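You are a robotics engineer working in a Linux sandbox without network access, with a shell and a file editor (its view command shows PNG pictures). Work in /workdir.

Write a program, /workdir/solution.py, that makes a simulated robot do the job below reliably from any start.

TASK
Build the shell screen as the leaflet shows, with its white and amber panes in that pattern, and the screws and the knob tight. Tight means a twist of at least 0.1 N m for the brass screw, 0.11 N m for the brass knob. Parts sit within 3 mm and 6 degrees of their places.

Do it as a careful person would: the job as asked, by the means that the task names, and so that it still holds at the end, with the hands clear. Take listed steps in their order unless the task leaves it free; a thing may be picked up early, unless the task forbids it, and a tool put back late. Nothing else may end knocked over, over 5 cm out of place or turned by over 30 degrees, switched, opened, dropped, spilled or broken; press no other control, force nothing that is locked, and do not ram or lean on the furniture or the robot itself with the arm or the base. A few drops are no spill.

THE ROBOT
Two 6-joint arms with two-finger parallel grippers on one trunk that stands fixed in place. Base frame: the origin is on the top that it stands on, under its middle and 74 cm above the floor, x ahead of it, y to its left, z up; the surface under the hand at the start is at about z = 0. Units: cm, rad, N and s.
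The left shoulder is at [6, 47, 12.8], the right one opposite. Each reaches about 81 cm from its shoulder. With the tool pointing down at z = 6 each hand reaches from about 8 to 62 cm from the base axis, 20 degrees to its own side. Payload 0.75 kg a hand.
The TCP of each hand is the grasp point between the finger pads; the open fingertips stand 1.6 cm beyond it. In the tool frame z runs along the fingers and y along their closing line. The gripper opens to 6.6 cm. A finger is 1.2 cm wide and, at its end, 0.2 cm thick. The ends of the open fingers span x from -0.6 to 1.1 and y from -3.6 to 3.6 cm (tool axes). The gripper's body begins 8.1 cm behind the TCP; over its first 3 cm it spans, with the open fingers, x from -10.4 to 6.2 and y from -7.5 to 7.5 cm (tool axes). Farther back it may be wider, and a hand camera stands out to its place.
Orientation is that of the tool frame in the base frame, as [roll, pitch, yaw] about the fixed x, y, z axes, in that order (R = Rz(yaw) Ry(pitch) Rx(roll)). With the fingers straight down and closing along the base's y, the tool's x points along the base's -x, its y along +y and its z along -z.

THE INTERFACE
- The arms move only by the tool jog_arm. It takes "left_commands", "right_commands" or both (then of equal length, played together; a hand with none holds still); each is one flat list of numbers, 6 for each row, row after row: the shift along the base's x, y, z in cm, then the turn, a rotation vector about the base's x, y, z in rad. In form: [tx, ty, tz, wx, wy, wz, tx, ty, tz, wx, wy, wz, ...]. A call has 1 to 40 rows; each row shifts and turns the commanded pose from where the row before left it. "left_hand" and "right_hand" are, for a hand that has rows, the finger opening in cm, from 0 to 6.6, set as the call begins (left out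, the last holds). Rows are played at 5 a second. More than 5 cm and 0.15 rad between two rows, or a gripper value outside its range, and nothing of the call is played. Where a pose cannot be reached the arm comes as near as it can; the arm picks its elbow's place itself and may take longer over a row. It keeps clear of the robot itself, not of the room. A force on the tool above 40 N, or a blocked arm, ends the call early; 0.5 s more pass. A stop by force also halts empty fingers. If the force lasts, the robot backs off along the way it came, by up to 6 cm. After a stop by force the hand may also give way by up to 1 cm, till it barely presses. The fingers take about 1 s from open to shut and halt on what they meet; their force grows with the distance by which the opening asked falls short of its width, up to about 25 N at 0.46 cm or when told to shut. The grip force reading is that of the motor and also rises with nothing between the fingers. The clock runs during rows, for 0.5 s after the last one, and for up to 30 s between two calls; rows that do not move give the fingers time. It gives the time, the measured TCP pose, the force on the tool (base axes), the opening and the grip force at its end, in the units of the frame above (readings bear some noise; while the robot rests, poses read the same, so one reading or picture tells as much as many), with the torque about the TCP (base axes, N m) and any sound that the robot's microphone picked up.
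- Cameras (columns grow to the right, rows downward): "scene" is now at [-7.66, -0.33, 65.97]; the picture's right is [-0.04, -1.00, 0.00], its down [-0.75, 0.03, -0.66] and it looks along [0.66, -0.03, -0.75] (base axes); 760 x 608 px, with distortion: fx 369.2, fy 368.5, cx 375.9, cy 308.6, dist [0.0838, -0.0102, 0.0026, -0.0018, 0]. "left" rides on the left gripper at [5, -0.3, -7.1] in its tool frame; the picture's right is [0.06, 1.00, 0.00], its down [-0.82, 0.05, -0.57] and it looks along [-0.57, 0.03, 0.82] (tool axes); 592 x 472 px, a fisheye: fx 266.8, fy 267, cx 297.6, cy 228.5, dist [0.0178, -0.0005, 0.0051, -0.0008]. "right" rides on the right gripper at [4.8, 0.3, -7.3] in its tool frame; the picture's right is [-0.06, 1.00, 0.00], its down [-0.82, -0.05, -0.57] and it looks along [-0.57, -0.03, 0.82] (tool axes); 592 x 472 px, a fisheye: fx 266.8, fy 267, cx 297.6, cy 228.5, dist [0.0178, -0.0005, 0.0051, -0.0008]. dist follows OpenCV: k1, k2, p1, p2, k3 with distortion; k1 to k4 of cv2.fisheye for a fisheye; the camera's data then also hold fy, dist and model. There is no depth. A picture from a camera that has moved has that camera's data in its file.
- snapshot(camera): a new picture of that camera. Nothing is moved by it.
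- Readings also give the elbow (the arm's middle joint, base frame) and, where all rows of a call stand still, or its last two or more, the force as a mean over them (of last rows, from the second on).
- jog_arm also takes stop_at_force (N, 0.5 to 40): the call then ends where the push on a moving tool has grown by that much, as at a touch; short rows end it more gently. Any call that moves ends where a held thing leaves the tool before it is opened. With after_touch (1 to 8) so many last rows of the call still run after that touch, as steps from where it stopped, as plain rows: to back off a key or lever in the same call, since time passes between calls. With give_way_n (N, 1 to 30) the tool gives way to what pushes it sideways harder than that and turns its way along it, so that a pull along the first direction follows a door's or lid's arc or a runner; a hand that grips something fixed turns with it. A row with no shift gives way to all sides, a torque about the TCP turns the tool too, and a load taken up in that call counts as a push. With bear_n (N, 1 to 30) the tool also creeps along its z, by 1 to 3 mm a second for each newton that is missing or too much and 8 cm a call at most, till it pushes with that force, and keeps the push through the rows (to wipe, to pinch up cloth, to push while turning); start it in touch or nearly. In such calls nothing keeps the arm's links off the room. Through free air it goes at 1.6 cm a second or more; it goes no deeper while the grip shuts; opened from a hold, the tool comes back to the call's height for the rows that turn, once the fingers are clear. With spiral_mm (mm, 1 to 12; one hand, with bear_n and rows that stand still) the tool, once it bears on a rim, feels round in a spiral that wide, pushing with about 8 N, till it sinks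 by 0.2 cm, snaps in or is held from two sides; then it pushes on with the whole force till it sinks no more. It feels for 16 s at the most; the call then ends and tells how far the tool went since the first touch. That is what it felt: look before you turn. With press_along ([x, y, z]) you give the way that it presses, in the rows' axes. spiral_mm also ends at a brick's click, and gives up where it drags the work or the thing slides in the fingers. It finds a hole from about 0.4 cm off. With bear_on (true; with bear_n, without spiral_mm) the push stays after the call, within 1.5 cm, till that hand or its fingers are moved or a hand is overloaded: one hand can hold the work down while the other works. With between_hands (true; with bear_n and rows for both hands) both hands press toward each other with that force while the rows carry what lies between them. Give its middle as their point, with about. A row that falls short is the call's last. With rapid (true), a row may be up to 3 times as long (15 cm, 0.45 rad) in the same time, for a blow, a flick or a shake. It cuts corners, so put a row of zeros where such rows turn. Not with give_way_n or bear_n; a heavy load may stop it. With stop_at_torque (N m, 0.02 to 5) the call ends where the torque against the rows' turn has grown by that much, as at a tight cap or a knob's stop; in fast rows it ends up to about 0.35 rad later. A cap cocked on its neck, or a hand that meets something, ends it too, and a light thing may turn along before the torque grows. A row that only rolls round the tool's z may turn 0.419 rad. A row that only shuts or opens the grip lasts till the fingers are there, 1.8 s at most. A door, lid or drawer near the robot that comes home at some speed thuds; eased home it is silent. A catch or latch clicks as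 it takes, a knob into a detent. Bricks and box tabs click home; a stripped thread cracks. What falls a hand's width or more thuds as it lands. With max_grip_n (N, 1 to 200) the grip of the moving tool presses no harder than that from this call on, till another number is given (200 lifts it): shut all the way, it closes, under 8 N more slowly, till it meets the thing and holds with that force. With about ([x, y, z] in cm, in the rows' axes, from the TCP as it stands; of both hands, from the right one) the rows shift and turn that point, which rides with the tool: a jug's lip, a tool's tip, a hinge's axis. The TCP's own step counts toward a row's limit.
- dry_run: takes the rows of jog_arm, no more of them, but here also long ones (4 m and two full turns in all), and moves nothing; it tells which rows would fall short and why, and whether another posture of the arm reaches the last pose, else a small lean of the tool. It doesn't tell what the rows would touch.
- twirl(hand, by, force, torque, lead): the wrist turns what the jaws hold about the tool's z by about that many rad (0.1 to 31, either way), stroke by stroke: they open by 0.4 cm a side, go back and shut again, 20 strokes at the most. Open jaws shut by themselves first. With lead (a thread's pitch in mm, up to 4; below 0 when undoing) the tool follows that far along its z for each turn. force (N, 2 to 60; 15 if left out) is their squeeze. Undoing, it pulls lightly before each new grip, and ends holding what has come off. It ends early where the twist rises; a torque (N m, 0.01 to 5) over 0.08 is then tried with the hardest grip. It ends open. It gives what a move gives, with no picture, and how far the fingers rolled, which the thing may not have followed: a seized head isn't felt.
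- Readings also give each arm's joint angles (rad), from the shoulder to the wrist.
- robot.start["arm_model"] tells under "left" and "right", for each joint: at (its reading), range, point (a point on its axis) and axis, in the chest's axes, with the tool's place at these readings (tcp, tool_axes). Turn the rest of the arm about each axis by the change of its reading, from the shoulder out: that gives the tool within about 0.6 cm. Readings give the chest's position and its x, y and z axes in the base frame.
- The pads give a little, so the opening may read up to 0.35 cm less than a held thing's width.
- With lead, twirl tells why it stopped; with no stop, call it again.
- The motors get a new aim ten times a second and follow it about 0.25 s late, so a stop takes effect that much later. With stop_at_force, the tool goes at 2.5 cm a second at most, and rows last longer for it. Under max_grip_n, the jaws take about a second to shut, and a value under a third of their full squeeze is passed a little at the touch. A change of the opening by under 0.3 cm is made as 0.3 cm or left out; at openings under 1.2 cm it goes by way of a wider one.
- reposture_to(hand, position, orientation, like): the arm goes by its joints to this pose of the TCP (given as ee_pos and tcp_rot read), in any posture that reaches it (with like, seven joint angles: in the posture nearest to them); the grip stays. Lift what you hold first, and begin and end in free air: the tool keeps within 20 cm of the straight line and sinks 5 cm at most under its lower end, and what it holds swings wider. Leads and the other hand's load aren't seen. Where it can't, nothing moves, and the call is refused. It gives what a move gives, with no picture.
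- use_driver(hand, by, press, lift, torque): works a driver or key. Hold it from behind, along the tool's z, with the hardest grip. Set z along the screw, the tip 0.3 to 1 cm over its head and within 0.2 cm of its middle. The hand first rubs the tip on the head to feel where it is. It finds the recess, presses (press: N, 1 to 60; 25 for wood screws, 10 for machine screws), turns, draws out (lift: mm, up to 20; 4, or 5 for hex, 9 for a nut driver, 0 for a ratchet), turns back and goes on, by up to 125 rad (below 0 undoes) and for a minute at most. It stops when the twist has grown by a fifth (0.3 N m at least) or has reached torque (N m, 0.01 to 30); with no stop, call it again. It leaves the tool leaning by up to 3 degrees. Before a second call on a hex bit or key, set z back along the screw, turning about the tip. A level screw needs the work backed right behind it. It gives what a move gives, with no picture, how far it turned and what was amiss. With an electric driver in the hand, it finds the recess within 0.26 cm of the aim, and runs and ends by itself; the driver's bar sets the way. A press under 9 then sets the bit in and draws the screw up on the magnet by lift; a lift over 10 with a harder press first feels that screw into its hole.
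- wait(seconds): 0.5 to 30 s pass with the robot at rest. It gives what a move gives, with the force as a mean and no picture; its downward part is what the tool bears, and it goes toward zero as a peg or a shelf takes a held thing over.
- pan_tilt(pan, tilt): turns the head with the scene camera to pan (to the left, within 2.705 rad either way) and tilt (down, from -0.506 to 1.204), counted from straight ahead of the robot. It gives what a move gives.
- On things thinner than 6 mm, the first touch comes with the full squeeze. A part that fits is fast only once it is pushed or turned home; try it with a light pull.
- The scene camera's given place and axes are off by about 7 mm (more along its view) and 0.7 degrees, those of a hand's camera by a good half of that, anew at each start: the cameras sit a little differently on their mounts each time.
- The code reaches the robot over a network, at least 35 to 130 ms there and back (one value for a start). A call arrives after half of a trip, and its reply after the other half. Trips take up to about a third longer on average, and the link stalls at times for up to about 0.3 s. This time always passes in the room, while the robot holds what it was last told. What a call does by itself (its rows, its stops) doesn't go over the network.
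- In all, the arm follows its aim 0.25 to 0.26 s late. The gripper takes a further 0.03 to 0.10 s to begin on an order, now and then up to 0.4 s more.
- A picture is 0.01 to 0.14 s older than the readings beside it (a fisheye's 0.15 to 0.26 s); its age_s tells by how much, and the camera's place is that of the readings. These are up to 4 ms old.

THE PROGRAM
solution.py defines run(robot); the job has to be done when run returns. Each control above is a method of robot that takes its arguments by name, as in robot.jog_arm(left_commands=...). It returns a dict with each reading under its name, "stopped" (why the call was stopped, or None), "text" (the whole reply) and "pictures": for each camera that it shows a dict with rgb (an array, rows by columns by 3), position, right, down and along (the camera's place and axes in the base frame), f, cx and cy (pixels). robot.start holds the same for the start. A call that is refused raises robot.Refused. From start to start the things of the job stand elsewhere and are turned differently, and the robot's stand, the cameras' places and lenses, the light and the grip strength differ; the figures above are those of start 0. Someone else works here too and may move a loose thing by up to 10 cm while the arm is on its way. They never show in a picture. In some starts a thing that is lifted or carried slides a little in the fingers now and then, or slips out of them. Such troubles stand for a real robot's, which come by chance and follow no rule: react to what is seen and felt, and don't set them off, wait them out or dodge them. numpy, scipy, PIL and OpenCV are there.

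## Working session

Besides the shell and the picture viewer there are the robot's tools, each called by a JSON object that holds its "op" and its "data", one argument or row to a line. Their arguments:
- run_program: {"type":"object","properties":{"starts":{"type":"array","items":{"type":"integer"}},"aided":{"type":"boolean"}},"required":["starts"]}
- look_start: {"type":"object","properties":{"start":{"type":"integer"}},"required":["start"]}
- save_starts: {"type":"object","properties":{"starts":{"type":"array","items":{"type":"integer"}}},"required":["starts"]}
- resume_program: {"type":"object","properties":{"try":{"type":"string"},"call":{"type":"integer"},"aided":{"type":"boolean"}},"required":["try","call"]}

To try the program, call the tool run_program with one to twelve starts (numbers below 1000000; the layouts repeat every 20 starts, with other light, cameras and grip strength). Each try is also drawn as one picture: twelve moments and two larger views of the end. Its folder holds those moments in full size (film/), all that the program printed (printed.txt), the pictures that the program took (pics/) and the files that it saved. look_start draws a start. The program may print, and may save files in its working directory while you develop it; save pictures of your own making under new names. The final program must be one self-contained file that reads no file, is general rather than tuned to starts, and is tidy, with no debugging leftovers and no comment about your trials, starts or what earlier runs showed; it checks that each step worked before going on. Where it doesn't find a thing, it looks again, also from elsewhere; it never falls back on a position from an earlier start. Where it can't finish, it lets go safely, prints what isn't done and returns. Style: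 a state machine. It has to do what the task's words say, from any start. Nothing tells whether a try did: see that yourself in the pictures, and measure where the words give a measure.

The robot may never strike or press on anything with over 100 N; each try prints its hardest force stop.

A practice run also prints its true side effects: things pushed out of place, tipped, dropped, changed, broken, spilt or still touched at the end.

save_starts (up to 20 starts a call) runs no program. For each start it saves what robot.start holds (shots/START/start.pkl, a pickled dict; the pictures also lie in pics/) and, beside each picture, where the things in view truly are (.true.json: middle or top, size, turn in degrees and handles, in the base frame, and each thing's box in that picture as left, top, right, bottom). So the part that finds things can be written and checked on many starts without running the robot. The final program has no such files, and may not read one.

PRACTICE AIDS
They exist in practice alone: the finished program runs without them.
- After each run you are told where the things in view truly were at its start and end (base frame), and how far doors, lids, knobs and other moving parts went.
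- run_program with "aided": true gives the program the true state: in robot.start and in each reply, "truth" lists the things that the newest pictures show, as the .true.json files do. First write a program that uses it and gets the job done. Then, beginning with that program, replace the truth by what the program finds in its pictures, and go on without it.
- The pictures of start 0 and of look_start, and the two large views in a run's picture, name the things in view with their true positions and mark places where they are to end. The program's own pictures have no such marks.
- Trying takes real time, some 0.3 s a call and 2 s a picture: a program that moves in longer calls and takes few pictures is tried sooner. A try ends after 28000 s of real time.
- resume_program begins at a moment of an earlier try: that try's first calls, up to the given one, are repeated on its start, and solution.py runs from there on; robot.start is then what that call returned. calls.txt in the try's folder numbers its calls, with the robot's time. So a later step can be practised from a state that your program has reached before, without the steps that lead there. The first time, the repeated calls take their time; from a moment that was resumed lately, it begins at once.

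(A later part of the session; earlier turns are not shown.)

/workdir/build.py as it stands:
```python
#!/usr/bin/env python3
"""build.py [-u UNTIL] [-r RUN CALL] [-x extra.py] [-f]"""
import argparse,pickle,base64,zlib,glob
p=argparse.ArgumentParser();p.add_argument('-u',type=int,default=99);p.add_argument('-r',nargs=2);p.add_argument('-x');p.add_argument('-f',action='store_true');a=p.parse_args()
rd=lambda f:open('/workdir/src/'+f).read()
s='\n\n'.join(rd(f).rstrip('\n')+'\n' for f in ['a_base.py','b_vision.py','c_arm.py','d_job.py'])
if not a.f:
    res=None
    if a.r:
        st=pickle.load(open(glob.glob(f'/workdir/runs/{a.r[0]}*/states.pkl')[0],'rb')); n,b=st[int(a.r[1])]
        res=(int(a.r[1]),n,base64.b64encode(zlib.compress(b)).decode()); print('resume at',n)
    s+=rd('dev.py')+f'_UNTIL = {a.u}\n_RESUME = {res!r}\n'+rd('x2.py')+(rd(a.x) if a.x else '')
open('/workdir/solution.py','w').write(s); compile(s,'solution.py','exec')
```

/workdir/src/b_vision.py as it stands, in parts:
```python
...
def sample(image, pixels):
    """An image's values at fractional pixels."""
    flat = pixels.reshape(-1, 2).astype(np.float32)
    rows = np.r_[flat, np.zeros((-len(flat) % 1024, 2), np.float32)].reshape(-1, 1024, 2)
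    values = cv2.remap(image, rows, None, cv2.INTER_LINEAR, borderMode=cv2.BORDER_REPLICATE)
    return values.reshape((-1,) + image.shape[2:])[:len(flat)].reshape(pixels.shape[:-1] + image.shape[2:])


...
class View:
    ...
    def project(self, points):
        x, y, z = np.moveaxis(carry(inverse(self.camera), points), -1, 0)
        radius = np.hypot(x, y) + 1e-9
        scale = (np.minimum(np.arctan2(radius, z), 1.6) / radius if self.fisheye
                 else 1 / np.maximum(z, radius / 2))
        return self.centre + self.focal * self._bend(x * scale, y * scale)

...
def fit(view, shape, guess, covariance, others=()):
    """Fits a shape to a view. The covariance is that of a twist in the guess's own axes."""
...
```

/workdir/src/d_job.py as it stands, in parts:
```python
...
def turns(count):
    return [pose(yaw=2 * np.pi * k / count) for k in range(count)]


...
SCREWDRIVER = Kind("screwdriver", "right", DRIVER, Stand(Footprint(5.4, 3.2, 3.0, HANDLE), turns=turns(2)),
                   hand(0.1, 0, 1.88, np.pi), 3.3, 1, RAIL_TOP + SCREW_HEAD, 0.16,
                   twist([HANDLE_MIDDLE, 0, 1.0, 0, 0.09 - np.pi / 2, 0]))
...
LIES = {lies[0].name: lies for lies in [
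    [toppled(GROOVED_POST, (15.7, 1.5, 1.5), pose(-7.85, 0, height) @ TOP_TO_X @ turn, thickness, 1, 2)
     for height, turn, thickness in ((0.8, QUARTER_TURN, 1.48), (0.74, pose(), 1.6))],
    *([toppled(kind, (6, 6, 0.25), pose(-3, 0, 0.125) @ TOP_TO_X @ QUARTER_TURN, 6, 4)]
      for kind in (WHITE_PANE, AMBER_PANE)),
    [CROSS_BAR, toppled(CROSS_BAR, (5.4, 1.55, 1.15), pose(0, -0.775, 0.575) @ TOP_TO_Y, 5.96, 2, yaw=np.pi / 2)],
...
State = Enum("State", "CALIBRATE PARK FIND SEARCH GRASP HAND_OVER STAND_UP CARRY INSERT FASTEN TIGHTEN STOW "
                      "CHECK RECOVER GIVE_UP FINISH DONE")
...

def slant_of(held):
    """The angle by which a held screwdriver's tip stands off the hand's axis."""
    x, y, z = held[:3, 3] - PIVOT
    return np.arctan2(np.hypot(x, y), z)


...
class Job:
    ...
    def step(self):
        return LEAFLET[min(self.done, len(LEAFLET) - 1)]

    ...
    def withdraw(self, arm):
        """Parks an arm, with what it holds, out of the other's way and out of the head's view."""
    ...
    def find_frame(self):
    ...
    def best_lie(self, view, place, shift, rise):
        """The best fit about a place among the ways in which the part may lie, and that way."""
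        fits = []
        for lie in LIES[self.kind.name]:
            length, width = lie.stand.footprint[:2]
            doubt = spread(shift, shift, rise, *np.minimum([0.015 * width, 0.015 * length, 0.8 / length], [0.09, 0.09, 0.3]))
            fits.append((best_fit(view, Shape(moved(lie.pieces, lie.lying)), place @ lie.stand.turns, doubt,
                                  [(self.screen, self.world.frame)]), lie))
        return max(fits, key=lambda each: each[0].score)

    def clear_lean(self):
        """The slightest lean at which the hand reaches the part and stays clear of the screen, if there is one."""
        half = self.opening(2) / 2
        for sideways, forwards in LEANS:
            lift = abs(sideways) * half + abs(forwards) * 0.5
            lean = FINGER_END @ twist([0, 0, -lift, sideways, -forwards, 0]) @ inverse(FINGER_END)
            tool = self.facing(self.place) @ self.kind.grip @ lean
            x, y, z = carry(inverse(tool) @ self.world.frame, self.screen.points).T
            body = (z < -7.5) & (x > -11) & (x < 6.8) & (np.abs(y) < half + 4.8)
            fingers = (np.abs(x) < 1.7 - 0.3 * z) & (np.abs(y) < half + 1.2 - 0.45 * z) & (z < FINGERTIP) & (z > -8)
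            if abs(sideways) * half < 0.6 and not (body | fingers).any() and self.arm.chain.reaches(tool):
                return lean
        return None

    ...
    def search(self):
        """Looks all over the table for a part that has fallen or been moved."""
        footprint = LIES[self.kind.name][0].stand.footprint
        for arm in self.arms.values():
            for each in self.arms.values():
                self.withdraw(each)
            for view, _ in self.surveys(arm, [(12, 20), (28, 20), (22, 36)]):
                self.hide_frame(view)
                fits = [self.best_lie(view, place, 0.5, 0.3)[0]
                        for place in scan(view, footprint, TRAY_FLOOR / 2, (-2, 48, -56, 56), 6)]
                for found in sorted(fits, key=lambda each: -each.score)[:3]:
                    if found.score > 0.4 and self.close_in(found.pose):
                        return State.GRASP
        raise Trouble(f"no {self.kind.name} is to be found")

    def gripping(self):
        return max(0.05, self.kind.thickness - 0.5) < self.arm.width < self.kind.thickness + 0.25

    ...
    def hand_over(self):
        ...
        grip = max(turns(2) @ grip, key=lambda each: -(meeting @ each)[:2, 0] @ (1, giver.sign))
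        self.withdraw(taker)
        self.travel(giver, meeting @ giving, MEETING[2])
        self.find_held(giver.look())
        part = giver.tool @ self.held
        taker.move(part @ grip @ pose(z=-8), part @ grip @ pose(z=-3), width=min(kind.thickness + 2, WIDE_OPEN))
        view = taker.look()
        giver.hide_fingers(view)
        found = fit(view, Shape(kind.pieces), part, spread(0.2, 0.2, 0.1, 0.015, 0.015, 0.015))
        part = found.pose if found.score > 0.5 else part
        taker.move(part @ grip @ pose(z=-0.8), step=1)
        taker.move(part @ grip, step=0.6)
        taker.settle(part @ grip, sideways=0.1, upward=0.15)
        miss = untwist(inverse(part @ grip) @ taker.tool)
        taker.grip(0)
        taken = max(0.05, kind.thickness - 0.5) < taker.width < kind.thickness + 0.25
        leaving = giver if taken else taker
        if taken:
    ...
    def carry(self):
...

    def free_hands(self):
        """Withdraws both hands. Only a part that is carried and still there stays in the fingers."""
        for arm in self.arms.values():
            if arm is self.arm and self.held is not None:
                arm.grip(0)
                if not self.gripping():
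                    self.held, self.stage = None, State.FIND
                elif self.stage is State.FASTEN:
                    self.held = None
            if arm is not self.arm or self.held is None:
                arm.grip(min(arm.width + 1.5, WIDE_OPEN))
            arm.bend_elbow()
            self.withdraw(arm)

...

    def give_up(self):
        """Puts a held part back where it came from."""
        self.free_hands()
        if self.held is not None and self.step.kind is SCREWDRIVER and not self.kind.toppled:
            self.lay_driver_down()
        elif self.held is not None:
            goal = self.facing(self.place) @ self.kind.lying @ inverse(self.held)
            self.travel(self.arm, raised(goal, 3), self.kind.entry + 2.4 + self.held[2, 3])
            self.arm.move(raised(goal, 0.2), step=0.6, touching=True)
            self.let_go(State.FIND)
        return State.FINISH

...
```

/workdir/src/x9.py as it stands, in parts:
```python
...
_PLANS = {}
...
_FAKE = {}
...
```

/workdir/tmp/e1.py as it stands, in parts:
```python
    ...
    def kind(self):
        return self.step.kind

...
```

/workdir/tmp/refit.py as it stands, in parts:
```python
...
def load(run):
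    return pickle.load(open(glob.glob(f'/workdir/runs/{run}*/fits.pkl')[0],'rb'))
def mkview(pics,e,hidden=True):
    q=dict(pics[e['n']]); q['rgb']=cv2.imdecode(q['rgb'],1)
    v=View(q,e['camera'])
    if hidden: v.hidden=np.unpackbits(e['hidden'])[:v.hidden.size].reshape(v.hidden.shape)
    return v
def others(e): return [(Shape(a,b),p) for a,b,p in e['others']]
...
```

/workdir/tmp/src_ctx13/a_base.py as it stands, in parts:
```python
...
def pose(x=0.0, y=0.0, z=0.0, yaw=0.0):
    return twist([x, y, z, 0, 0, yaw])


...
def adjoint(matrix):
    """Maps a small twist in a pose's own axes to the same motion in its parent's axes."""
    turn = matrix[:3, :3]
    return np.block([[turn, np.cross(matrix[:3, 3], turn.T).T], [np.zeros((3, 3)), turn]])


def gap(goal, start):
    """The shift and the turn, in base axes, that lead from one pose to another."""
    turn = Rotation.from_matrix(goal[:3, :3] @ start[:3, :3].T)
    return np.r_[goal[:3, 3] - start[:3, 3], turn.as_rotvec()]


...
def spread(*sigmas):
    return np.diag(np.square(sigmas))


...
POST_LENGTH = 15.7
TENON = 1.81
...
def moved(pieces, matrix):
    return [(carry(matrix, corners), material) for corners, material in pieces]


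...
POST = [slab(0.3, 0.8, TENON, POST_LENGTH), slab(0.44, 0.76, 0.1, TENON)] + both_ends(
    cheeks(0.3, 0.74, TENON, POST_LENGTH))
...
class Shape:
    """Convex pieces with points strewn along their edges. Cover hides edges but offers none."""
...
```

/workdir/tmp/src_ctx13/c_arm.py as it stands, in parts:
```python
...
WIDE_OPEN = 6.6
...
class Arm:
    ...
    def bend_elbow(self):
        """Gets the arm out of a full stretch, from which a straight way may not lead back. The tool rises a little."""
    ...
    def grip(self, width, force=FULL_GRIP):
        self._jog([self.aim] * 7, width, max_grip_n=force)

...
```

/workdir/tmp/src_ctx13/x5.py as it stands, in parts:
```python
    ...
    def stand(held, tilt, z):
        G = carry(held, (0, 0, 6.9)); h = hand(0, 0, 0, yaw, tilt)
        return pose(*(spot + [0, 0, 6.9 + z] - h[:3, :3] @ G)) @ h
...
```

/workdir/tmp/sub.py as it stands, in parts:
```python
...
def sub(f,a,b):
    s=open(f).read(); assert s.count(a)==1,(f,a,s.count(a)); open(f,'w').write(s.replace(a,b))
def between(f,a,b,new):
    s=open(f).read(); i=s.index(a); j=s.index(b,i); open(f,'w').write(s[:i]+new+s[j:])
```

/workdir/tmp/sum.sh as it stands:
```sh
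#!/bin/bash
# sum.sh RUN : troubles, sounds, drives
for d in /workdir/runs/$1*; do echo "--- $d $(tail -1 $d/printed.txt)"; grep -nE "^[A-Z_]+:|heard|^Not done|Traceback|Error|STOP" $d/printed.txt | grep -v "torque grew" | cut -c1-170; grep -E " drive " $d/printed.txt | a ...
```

```bash
cd /workdir && tmp/sum.sh 040 | cut -c1-260; grep -nE -B14 -A3 "left the tool" runs/040_start22/printed.txt | cut -c1-190 | head -60;  grep -nE -B10 -A3 "left the tool" runs/040_start31/printed.txt | cut -c1-190 | head -50
```

```text
--- /workdir/runs/040_start22 calls 594 real 1542
594:   #366 jog_arm STOP stopped in row 30 (left hand): the held thing left the tool; the commanded pose is now the measured one heard: thud
596:CARRY: the left arm was stopped: stopped in row 30 (left hand): the held thing left the tool; the commanded pose is now the measured one
749:FIND: no amber pane is to be found
807:FIND: no amber pane is to be found
859:FIND: no amber pane is to be found
916:FIND: no amber pane is to be found
977:FIND: no amber pane is to be found
1044:FIND: no amber pane is to be found
1102:FIND: no amber pane is to be found
1108:Not done: fit the amber pane, fit the top rail, fit the screw, fit the screw, tighten a screw with the screwdriver, tighten a screw with the screwdriver, put back th

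--- /workdir/runs/040_start24 calls 902 real 3049
969:FASTEN: the frame is not where it was
1297:FASTEN: the frame is not where it was
#728:True #730:True #749:True #751:True 
--- /workdir/runs/040_start26 calls 791 real 2721
#659:True #661:True #677:True #679:True 
--- /workdir/runs/040_start30 calls 874 real 2870
1025:GRASP: the screwdriver is gone
#747:True #749:True #763:True #765:True 
--- /workdir/runs/040_start31 calls 865 real 2861
711:   #457 jog_arm STOP stopped in row 4 (right hand): the held thing left the tool; the commanded pose is now the measured one 
713:CARRY: the right arm was stopped: stopped in row 4 (right hand): the held thing left the tool; the commanded pose is now the measured one
#735:True #737:True #754:True #756:True 
--- /workdir/runs/040_start32 calls 896 real 2973
1022:GRASP: the screwdriver is gone
1036:GRASP: the screwdriver is gone
#758:True #760:True #776:True #778:True 
580-   #357 fit ON_RACK score 0.98 at (34.42,33.47,0.53|0.1,0.2,-10.1) moved [-0.10 -0.15 0.13|0.2 0.3 -0.3] sd [0.01 0.01 0.03|0.3 0.2 0.1]
581-   #357 fit 1 score 0.96 at (44.25,31.71,0.49|0.2,-0.1,80.0) moved [-0.01 0.02 0.00|-0.1 -0.0 0.0] sd [0.08 0.06 0.04|0.5 0.6 0.3]
582-== #357 t=698 GRASP step 8 amber pane frame (22.67,2.68,-0.01|-0.0,-0.0,16.2)
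583-   #358 left -> (44.18,31.36,9.89|0.0,-0.0,-100.0) err [0.00 -0.00 0.06|-0.1 -0.3 -0.0] F [0.9, 0.4, -0.3] w 2.29 
584-   #359 fit ON_RACK score 0.97 at (34.42,33.49,0.54|0.2,0.3,-10.1) moved [-0.00 0.02 0.01|0.1 0.0 -0.0] sd [0.01 0.01 0.02|0.3 0.1 0.1]
585-   #359 fit 1 score 0.90 at (44.26,31.78,0.49|0.1,-0.2,80.1) moved [0.05 0.01 0.00|-0.1 -0.1 0.2] sd [0.07 0.05 0.04|0.5 0.5 0.2]
586-   #360 left -> (44.20,31.43,7.69|0.0,-0.0,-99.9) err [0.13 -0.08 -0.07|0.0 -0.0 -0.0] F [-0.5, -1.2, -0.6] w 2.29 
587-   #361 left -> (44.20,31.43,6.89|0.0,-0.0,-99.9) err [0.08 -0.03 -0.09|0.1 -0.1 0.0] F [0.3, -0.2, -1.4] w 2.29 
588-   #362 grip (0,) w 0.12 force 32.9
589-   #363 left -> (44.25,31.42,10.83|0.0,0.1,-99.9) err [0.03 -0.01 -0.17|-0.0 0.2 -0.1] F [6.1, -2.2, -0.1] w 0.12 
590-   #364 fit 1 score 0.89 at (44.25,31.71,4.36|-0.2,0.1,-99.8) moved [-0.07 0.00 0.01|0.1 0.3 0.1] sd [0.06 0.04 0.08|0.4 0.6 0.2]
591-   #364 find_held held (-0.41,0.00,-6.30|0.1,0.1,0.1) 
592-== #364 t=709 CARRY step 8 amber pane frame (22.67,2.68,-0.01|-0.0,-0.0,16.2)
593-   #365 right -> (20.67,-14.56,22.80|-0.0,-37.2,106.2) err [-0.10 -0.05 -0.03|-0.0 -0.6 0.0] F [-1.7, -2.2, -4.2] w 6.58 
594:   #366 jog_arm STOP stopped in row 30 (left hand): the held thing left the tool; the commanded pose is now the measured one heard: thud
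595-   #366 left -> (16.58,0.91,24.69|-0.1,-0.1,16.1) err [3.66 4.60 0.79|-0.8 -0.1 -18.4] F [-1.7, 6.6, -4.6] w 0.0 
596:CARRY: the left arm was stopped: stopped in row 30 (left hand): the held thing left the tool; the commanded pose is now the measured one
597-== #366 t=721 RECOVER step 8 amber pane frame (22.67,2.68,-0.01|-0.0,-0.0,16.2)
598-   #367 grip (0,) w 0.0 force 25.6
599-   #368 grip (1.5,) w 1.51 force 0.1
701-   #449 right -> (33.47,-26.43,5.64|-0.0,-0.0,-2.8) err [0.14 0.11 -0.02|0.2 -0.1 -0.1] F [0.8, 0.6, -1.3] w 4.48 
702-   #450 fit 4 score 0.98 at (33.16,-26.40,0.59|0.0,0.1,-2.7) moved [0.04 0.01 0.00|0.0 0.1 0.0] sd [0.03 0.01 0.03|0.4 0.1 0.0]
703-   #451 right -> (33.51,-26.42,3.44|-0.0,-0.0,-2.7) err [0.09 0.10 -0.02|0.3 -0.2 -0.0] F [0.5, -0.5, -0.1] w 4.48 
704-   #452 right -> (33.51,-26.42,2.64|-0.0,-0.0,-2.7) err [-0.03 -0.02 -0.09|-0.0 0.0 -0.0] F [0.4, -0.2, -0.8] w 4.48 
705-   #453 grip (0,) w 2.46 force 19.9
706-   #454 right -> (33.49,-26.42,6.59|-0.0,0.0,-2.9) err [0.00 -0.04 -0.08|0.1 -0.0 0.2] F [1.4, 1.1, -1.9] w 2.46 
707-   #455 fit RAIL score 0.96 at (33.16,-26.50,4.50|0.1,0.1,-2.6) moved [0.04 -0.01 -0.04|0.1 -0.0 0.0] sd [0.02 0.02 0.02|0.6 0.1 0.0]
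708-   #455 find_held held (-0.28,-0.01,-1.99|0.1,-0.0,0.0) 
709-== #455 t=872 CARRY step 11 top rail frame (23.38,-2.88,0.00|0.0,0.0,-16.0)
710-   #456 left -> (27.80,12.48,22.82|-0.0,-37.2,-106.0) err [0.00 -0.10 -0.08|0.2 -0.7 -0.2] F [2.2, -3.1, 0.9] w 6.59 
711:   #457 jog_arm STOP stopped in row 4 (right hand): the held thing left the tool; the commanded pose is now the measured one 
712-   #457 right -> (23.66,-2.97,20.40|-0.0,0.1,-16.1) err [9.71 -23.55 -6.06|-0.1 0.2 13.4] F [3.3, 0.7, 2.4] w 0.0 
713:CARRY: the right arm was stopped: stopped in row 4 (right hand): the held thing left the tool; the commanded pose is now the measured one
714-== #457 t=878 RECOVER step 11 top rail frame (23.38,-2.88,0.00|0.0,0.0,-16.0)
715-   #458 grip (6.6,) w 6.59 force 0.1
716-   #459 left -> (22.00,31.00,26.00|0.0,-0.0,-34.4) err [-0.04 -0.14 -0.40|-0.3 0.3 0.2] F [-0.5, -1.6, -2.0] w 6.59 
```

```bash
cd /workdir && grep -c "left the tool" runs/0{33,34,35,36,39,40}*/printed.txt; grep -h "left the tool" runs/03[3-9]*/printed.txt | cut -c1-150; cat tmp/sub.py
python3 - <<'E'
exec(open('/workdir/tmp/sub.py').read())
sub(J,'''def slant_of(held):''','''def groove_match(view, post):
    """The share of a lying post's length on which a groove's dark line shows, or doesn't, as it should."""
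    up, heights = post[2, :3].round(), np.arange(0.2, POST_LENGTH, 0.4)
    across = np.linspace(-0.5, 0.5, 11)[:, None, None] * np.cross(up, (0, 0, 1))
    red = sample(view.rgb[..., 0], view.project(carry(post, 0.7 * up + across + np.outer(heights, (0, 0, 1)))))
    return np.mean((red.min(0) < 0.7 * red.max(0)) == (up[0] != 0) & (heights > TENON) & (heights < POST_LENGTH - 0.8))


def slant_of(held):''')
between(J,'''        fits = []
        for lie in LIES''','''    def clear_lean''','''        fits = []
        for lie in LIES[self.kind.name]:
            length, width = lie.stand.footprint[:2]
            angles = np.minimum([0.015 * width, 0.015 * length, 0.8 / length], [0.09, 0.09, 0.3])
            for guess in place @ lie.stand.turns:
                found = fit(view, Shape(moved(lie.pieces, lie.lying)), guess, spread(shift, shift, rise, *angles),
                            [(self.screen, self.world.frame)])
                match = groove_match(view, found.pose @ lie.lying) if lie.pieces is POST else 1
                fits.append((found.score * match, found, lie))
        return max(fits, key=lambda each: each[0])[1:]

''')
E
cat > tmp/t1.py <<'E'
exec(open('/workdir/tmp/refit.py').read())
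pics,log=load('042_start0')
for n in (110,124,127):
    es=[e for e in log if e['n']==n]
    e=max(es,key=lambda e:e['score']); v=mkview(pics,e)
    for lie in LIES['post']:
        sc=[fit(v,Shape(moved(POST,lie.lying)),e['pose']@t,e['cov'],others(e)) for t in turns(2)]
        print(n,lie.thickness,[(round(float(f.score),2),round(float(groove_match(v,f.pose@lie.lying)),2),f.pose[:3,3]) for f in sc])
E
python3 tmp/t1.py
```

```text
runs/033_start1/printed.txt:0
runs/033_start2/printed.txt:0
runs/033_start4/printed.txt:0
runs/033_start6/printed.txt:0
runs/034_start4/printed.txt:0
runs/034_start6/printed.txt:0
runs/034_start8/printed.txt:0
runs/034_start9/printed.txt:0
runs/035_start1/printed.txt:0
runs/035_start3/printed.txt:0
runs/035_start5/printed.txt:0
runs/035_start7/printed.txt:0
runs/036_start1/printed.txt:0
runs/036_start3/printed.txt:0
runs/036_start7/printed.txt:0
runs/039_start3/printed.txt:0
runs/040_start22/printed.txt:2
runs/040_start24/printed.txt:0
runs/040_start26/printed.txt:0
runs/040_start30/printed.txt:0
runs/040_start31/printed.txt:2
runs/040_start32/printed.txt:0
A,B,C,J='src/a_base.py','src/b_vision.py','src/c_arm.py','src/d_job.py'
def sub(f,a,b):
    s=open(f).read(); assert s.count(a)==1,(f,a,s.count(a)); open(f,'w').write(s.replace(a,b))
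def between(f,a,b,new):
    s=open(f).read(); i=s.index(a); j=s.index(b,i); open(f,'w').write(s[:i]+new+s[j:])
110 1.48 [(0.75, 0.77, array([22.58, 14.61,  0.79])), (0.61, 0.82, array([22.56, 14.56,  0.38]))]
110 1.6 [(0.62, 0.41, array([22.54, 14.67,  0.48])), (0.59, 0.56, array([22.61, 14.6 ,  0.53]))]
124 1.48 [(0.72, 0.15, array([23.08, 14.66,  2.07])), (0.7, 0.15, array([23.12, 14.62,  1.96]))]
124 1.6 [(0.73, 0.92, array([23.01, 14.71,  1.38])), (0.67, 0.77, array([23.  , 14.69,  1.22]))]
127 1.48 [(0.68, 0.15, array([23.02, 14.67,  1.95])), (0.67, 0.18, array([23.12, 14.6 ,  1.93]))]
127 1.6 [(0.63, 0.9, array([22.98, 14.72,  1.68])), (0.6, 0.74, array([23.01, 14.7 ,  1.71]))]
```

```bash
cd /workdir && python3 - <<'E'
exec(open('/workdir/tmp/sub.py').read())
between(J,'''    def free_hands(self):''','''    def give_up''','''    def lose_part(self):
        """The fingers are empty. A part that slipped out right over its seat may have gone in."""
        foot, kind = self.arm.tool @ self.held, self.step.kind
        over_seat = kind is not SCREWDRIVER and np.hypot(*gap(foot, self.seat)[:2]) < 1
        self.held, self.kind, self.stage = None, kind, State.CHECK if over_seat else State.SEARCH

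    def free_hands(self):
        """Withdraws both hands. Only a part that is carried and still there stays in the fingers."""
        if self.held is not None:
            self.arm.grip(0)
            if not self.gripping():
                self.lose_part()
            elif self.stage is State.FASTEN:
                self.held = None
        for arm in self.arms.values():
            if arm is not self.arm or self.held is None:
                arm.grip(min(arm.width + 1.5, WIDE_OPEN))
        for arm in (self.helper, self.arm):
            arm.bend_elbow()
            self.withdraw(arm)

    def recover(self):
        self.free_hands()
        if self.stage is State.CALIBRATE:
            return State.CALIBRATE
        if self.stage is State.FIND:
            self.kind = self.step.kind
        self.find_frame()
        return State.PARK

''')
sub(J,'''        footprint = LIES[self.kind.name][0].stand.footprint
''','''        self.stage, footprint = State.FIND, LIES[self.kind.name][0].stand.footprint
''')
sub(J,'''        found = fit(view, Shape(kind.pieces), part, spread(0.2, 0.2, 0.1, 0.015, 0.015, 0.015))
''','''        to_part = adjoint(pose(*grip[:3, 3]))
        found = fit(view, Shape(kind.pieces), part, to_part @ spread(0.35, 0.35, 0.25, 0.02, 0.02, 0.02) @ to_part.T)
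''')
E
cat > tmp/x9b.py <<'E'
exec(open('/dev/null').read())
E
cp src/x9.py tmp/x9b.py; cat >> tmp/x9b.py <<'E'
_FAKE[(33.73, 10.97, 23.17)] = [2, 3, 4]
_PLANS[(33.73, 10.97, 23.17)] = [(0, 13, 22, 10, 0.15), (1, 20, 14, 12, -0.15, 0.5), (2, 27, 22, 9, 0.15, 0.3)]
_FAKE[(33.05, 12.77, 23.2)] = [12, 17, 5, 11]
_PLANS[(33.05, 12.77, 23.2)] = [(0, 14, -18, 8, 0.3), (1, 12, -22, 9, 0.9, 0.5), (2, 14, -20, 8, 1.0, 0.4), (3, 18, -17, 9, 0.7, 0.1)]
E
./build.py -x ../tmp/x9b.py
```

```text
(no output)
```

{"op": "run_program", "data": {
  "starts": [0,3],
  "aided": true
}}

```text
start 0: the program ran to its end; ended at 559 s after 235 calls; force stops 1, the hardest at 43 N; side effects: none; picture: runs/043_start0/film.png
truly, at the start (base frame, cm): screen frame middle [34.3, 2.7, 8.4], turned -4.0 degrees; white pane middle [24.2, 33.4, 3.4], turned -100.0 degrees; amber pane middle [36.1, 31.3, 3.4], turned -100.0 degrees; white pane middle [28.2, 32.7, 3.4], turned -100.0 degrees; amber pane middle [40.0, 30.6, 3.4], turned -100.0 degrees; white pane middle [32.1, 32.0, 3.4], turned -100.0 degrees; amber pane middle [43.9, 29.9, 3.4], turned -100.0 degrees; grooved post middle [26.2, 21.9, 8.3], turned -100.0 degrees; grooved post middle [38.0, 19.8, 8.3], turned -100.0 degrees; cross bar middle [35.1, -28.7, 1.2], turned -94.0 degrees; cross bar middle [30.3, -28.1, 1.2], turned -103.0 degrees; cross bar middle [25.6, -27.4, 1.2], turned -96.0 degrees; top rail middle [34.0, -21.7, 1.9], turned -8.0 degrees; brass screw middle [41.7, -35.8, 1.4], turned -98.0 degrees; brass screw middle [41.3, -39.3, 1.4], turned -98.0 degrees; brass knob middle [42.0, -29.6, 1.8], turned -98.0 degrees
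truly, at the end (base frame, cm): screen frame middle [22.6, 2.6, 8.4], turned 16.0 degrees; white pane middle [1.6, -22.7, 0.1], turned 0.0 degrees; amber pane middle [35.6, 31.4, 3.4], turned -100.0 degrees; white pane middle [27.7, 32.8, 3.4], turned -100.0 degrees; amber pane middle [39.6, 30.8, 3.4], turned -100.0 degrees; white pane middle [5.5, 25.4, 3.0], turned 0.0 degrees; amber pane middle [4.2, -26.0, 3.0], turned 0.0 degrees; grooved post middle [25.9, 22.0, 8.3], turned -100.0 degrees; grooved post middle [37.7, 19.9, 8.3], turned -100.0 degrees; cross bar middle [35.1, -28.7, 1.2], turned -94.0 degrees; cross bar middle [30.3, -28.1, 1.2], turned -103.0 degrees; cross bar middle [25.6, -27.4, 1.2], turned -96.0 degrees; top rail middle [34.0, -21.7, 1.9], turned -8.0 degrees; brass screw middle [41.7, -35.8, 1.4], turned -98.0 degrees; brass screw middle [41.3, -39.3, 1.4], turned -98.0 degrees; brass knob middle [42.0, -29.6, 1.8], turned -98.0 degrees
0.0) moved [0.01 -0.02 0.09|0.1 -0.1 -0.0] sd [0.03 0.01 0.02|0.3 0.3 0.1]
   #219 fit 1 score 0.84 at (32.00,32.38,0.48|-0.2,-0.0,79.8) moved [0.02 -0.04 -0.00|0.0 0.0 -0.2] sd [0.07 0.06 0.04|0.5 0.5 0.3]
== #219 t=519 GRASP step 2 white pane frame (22.83,2.75,-0.00|-0.0,-0.0,15.7)
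   #220 left -> (31.93,32.04,9.88|-0.0,-0.0,-100.2) err [0.05 0.02 0.06|0.2 -0.3 -0.2] F [0.3, 0.6, 0.7] w 2.31 
   #221 fit ON_RACK score 0.98 at (33.93,32.02,0.50|0.1,-0.2,-10.0) moved [0.01 -0.01 0.01|0.0 -0.0 0.0] sd [0.04 0.01 0.02|0.3 0.3 0.0]
   #221 fit 1 score 0.91 at (32.00,32.39,0.49|-0.2,-0.0,79.9) moved [0.03 -0.04 -0.00|-0.0 0.0 -0.0] sd [0.06 0.06 0.04|0.5 0.5 0.2]
   #222 left -> (31.94,32.04,7.69|0.0,-0.0,-100.1) err [0.07 0.07 -0.15|-0.1 -0.1 0.2] F [-0.1, -0.6, -0.9] w 2.31 
   #223 left -> (31.94,32.04,6.89|0.0,-0.0,-100.1) err [0.21 -0.05 -0.14|0.0 -0.1 0.0] F [5.7, -2.2, 0.8] w 2.31 
   #224 left -> (31.94,32.04,6.89|0.0,-0.0,-100.1) err [0.03 -0.05 0.01|0.2 0.1 0.0] F [2.5, -1.0, -0.9] w 2.31 
   #225 grip (0, 200) w 0.13 force 25.1
   #226 left -> (31.98,31.97,10.92|-0.1,0.1,-100.1) err [-0.27 0.05 -0.08|0.2 0.1 0.1] F [4.4, -1.8, 0.2] w 0.13 
   #227 fit 1 score 0.96 at (31.74,32.45,4.44|-0.1,0.1,-99.9) moved [0.08 0.02 0.00|0.2 0.0 -0.0] sd [0.07 0.05 0.07|0.4 0.6 0.1]
   #227 find_held held (-0.30,0.02,-6.41|0.2,-0.2,-0.0) 
   #228 jog_arm STOP stopped in row 36 (left hand): the force on the tool passed its limit at 43 N (the readings are from after the 
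   #228 left -> (27.58,21.15,15.33|8.6,-0.0,17.2) err [0.34 -0.07 6.33|-3.1 -2.7 -0.1] F [-3.3, 5.7, -6.4] w 0.15 
CARRY: the left arm was stopped: stopped in row 36 (left hand): the force on the tool passed its limit at 43 N (the readings are from after the stop); the commanded pose is now the measured one
== #228 t=540 RECOVER step 2 white pane frame (22.83,2.75,-0.00|-0.0,-0.0,15.7)
   #229 grip (0,) w 0.13 force 25.1
   #230 grip (6.5,) w 6.49 force 0.1
   #231 left -> (15.00,20.00,24.81|0.0,-0.0,-0.0) err [0.10 -0.20 -0.01|-0.0 0.4 -0.0] F [1.2, -1.0, -1.1] w 0.13 
== #232 t=547 PARK step 2 white pane frame (22.80,2.80,0.00|0.0,-0.0,15.6)
   #233 left -> (8.00,26.00,7.01|0.0,-0.0,-0.0) err [-0.18 -0.33 0.14|-0.2 -0.1 -0.1] F [-0.7, -2.4, -1.6] w 0.13 
   #234 grip (1.75,) w 1.72 force 0.0
   #235 left -> (22.00,31.00,26.00|0.0,-0.0,-34.4) err [-0.07 0.19 0.15|0.4 -0.4 0.0] F [-0.4, 0.9, -2.8] w 1.72 
== #235 t=559 FINISH step 3 white pane frame (22.80,2.80,0.00|0.0,-0.0,15.6)
calls 235 real 490

start 3: the program ran to its end; ended at 680 s after 291 calls; force stops 1, the hardest at 45 N; side effects: none; picture: runs/043_start3/film.png
truly, at the start (base frame, cm): screen frame middle [32.9, -2.7, 8.4], turned 91.0 degrees; white pane middle [22.3, 29.7, 3.4], turned -87.0 degrees; amber pane middle [34.2, 30.4, 3.4], turned -87.0 degrees; white pane middle [26.2, 29.9, 3.4], turned -87.0 degrees; amber pane middle [38.2, 30.6, 3.4], turned -87.0 degrees; white pane middle [30.2, 30.1, 3.4], turned -87.0 degrees; amber pane middle [42.2, 30.8, 3.4], turned -87.0 degrees; grooved post middle [26.9, 18.9, 8.3], turned -87.0 degrees; grooved post middle [38.9, 19.6, 8.3], turned -87.0 degrees; cross bar middle [34.6, -29.5, 1.2], turned -90.0 degrees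; cross bar middle [29.8, -29.2, 1.2], turned -99.0 degrees; cross bar middle [25.0, -28.8, 1.2], turned -92.0 degrees; top rail middle [33.1, -22.6, 1.9], turned -4.0 degrees; brass screw middle [41.6, -36.2, 1.4], turned -94.0 degrees; brass screw middle [41.4, -39.7, 1.4], turned -94.0 degrees; brass knob middle [41.6, -30.0, 1.8], turned -94.0 degrees
truly, at the end (base frame, cm): screen frame middle [22.7, -2.9, 8.4], turned 164.0 degrees; white pane middle [22.3, 29.7, 3.4], turned -87.0 degrees; amber pane middle [34.2, 30.4, 3.4], turned -87.0 degrees; white pane middle [26.2, 29.9, 3.4], turned -87.0 degrees; amber pane middle [38.2, 30.6, 3.4], turned -87.0 degrees; white pane middle [30.2, 30.1, 3.4], turned -87.0 degrees; amber pane middle [42.2, 30.8, 3.4], turned -87.0 degrees; grooved post middle [26.9, 18.9, 8.3], turned -87.0 degrees; grooved post middle [38.9, 19.6, 8.3], turned -87.0 degrees; cross bar middle [7.6, -25.9, 0.8], turned -1.0 degrees; cross bar middle [27.2, -30.8, 1.2], turned -102.0 degrees; cross bar middle [25.0, -28.8, 1.2], turned -92.0 degrees; top rail middle [10.5, -25.6, 2.8], turned 0.0 degrees; brass screw middle [10.1, -6.9, 0.4], turned 139.0 degrees; brass knob middle [4.9, 25.6, 1.4], turned -106.0 degrees; stubby screwdriver middle [28.4, -37.1, 2.1], turned -4.0 degrees
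3.1,0.7,6.1) moved [1.04 -0.60 2.02|-3.0 0.7 0.3] sd [0.10 0.08 0.34|0.8 1.7 0.5]
   #278 fit 4 score 0.81 at (18.93,-16.52,2.24|3.0,-0.6,-173.9) moved [-1.05 0.61 2.07|2.9 -0.7 0.3] sd [0.08 0.07 0.27|0.7 1.6 0.4]
   #278 best_lie [True, False] 0.93 (18.04,-15.81,0.07|10.0,-1.2,5.7)
   #278 clear_lean [0.00 0.00 0.00|0.0 0.0 0.0]
   #278 clear_lean [0.00 0.00 0.00|0.0 0.0 0.0]
   #279 right -> (18.38,-16.14,8.10|10.0,-1.2,5.7) err [0.14 0.18 -0.10|0.4 0.0 0.1] F [0.7, 2.0, -1.6] w 5.49 
   #280 fit 4 score 0.94 at (17.88,-15.96,0.13|7.9,0.2,6.0) moved [-0.17 -0.12 0.09|-2.1 1.5 0.1] sd [0.03 0.05 0.05|1.7 0.3 0.1]
   #280 fit 4 score 0.53 at (17.92,-16.16,0.40|9.5,6.0,5.8) moved [-0.15 -0.27 0.39|-0.5 7.1 -1.1] sd [0.11 0.03 0.10|0.7 0.5 0.1]
   #280 fit 4 score 0.59 at (17.73,-16.17,0.41|-9.7,-5.1,-174.2) moved [0.34 0.26 0.39|0.3 -6.3 -0.9] sd [0.10 0.03 0.10|0.7 0.6 0.1]
   #280 best_lie [True, False] 0.94 (17.88,-15.96,0.13|7.9,0.2,6.0)
   #280 clear_lean [0.00 0.00 0.00|0.0 0.0 0.0]
   #280 clear_lean [0.00 0.00 0.00|0.0 0.0 0.0]
   #281 right -> (18.27,-16.21,8.16|7.9,0.2,6.0) err [0.06 0.20 0.35|0.2 -0.0 0.1] F [-0.1, 1.6, 1.1] w 5.49 
== #281 t=655 GRASP step 3 top rail frame (22.76,-2.64,0.00|0.0,-0.0,-15.4)
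   #282 right -> (18.27,-16.21,5.16|7.9,0.2,6.0) err [0.10 0.14 0.16|0.2 -0.0 0.0] F [-0.2, 2.6, -0.3] w 4.51 
   #283 fit 4 score 0.94 at (17.83,-15.97,0.16|7.8,0.1,6.0) moved [-0.05 -0.00 0.02|-0.1 -0.1 0.1] sd [0.03 0.01 0.03|0.4 0.2 0.0]
   #284 right -> (18.18,-15.94,3.01|0.0,-0.0,6.0) err [0.04 -0.15 -0.11|-0.1 0.0 -0.2] F [-1.3, -4.3, -0.5] w 4.51 
   #285 right -> (18.18,-15.94,2.21|0.0,-0.0,6.0) err [0.02 0.00 -0.12|-0.1 -0.0 -0.2] F [-1.5, -1.4, -1.0] w 4.51 
   #286 grip (0, 200) w 2.44 force 33.8
   #287 right -> (18.23,-15.94,6.15|-0.1,-0.0,5.7) err [-0.07 -0.16 -0.20|-0.4 0.1 0.1] F [0.8, -1.2, -4.1] w 2.44 
   #288 fit RAIL score 0.95 at (17.79,-16.17,3.94|-0.3,-0.1,5.9) moved [-0.04 0.00 -0.09|0.2 -0.3 0.1] sd [0.02 0.01 0.02|0.5 0.1 0.0]
   #288 find_held held (-0.42,0.00,-2.02|0.2,-0.2,0.1) 
== #288 t=666 PARK step 3 top rail frame (22.76,-2.64,0.00|0.0,-0.0,-15.4)
   #289 right -> (11.00,-26.00,2.62|0.0,-0.0,-0.0) err [0.04 0.46 0.77|1.4 -0.1 0.4] F [-0.9, -5.6, 23.9] w 2.44 
   #290 grip (4.0,) w 4.06 force 0.1
   #291 right -> (22.00,-31.00,26.00|0.0,-0.0,34.4) err [-0.12 -0.26 -0.32|-0.6 -0.5 -0.2] F [0.0, -1.8, -2.8] w 4.06 
== #291 t=680 FINISH step 4 top rail frame (22.76,-2.64,0.00|0.0,-0.0,-15.4)
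calls 291 real 575
```

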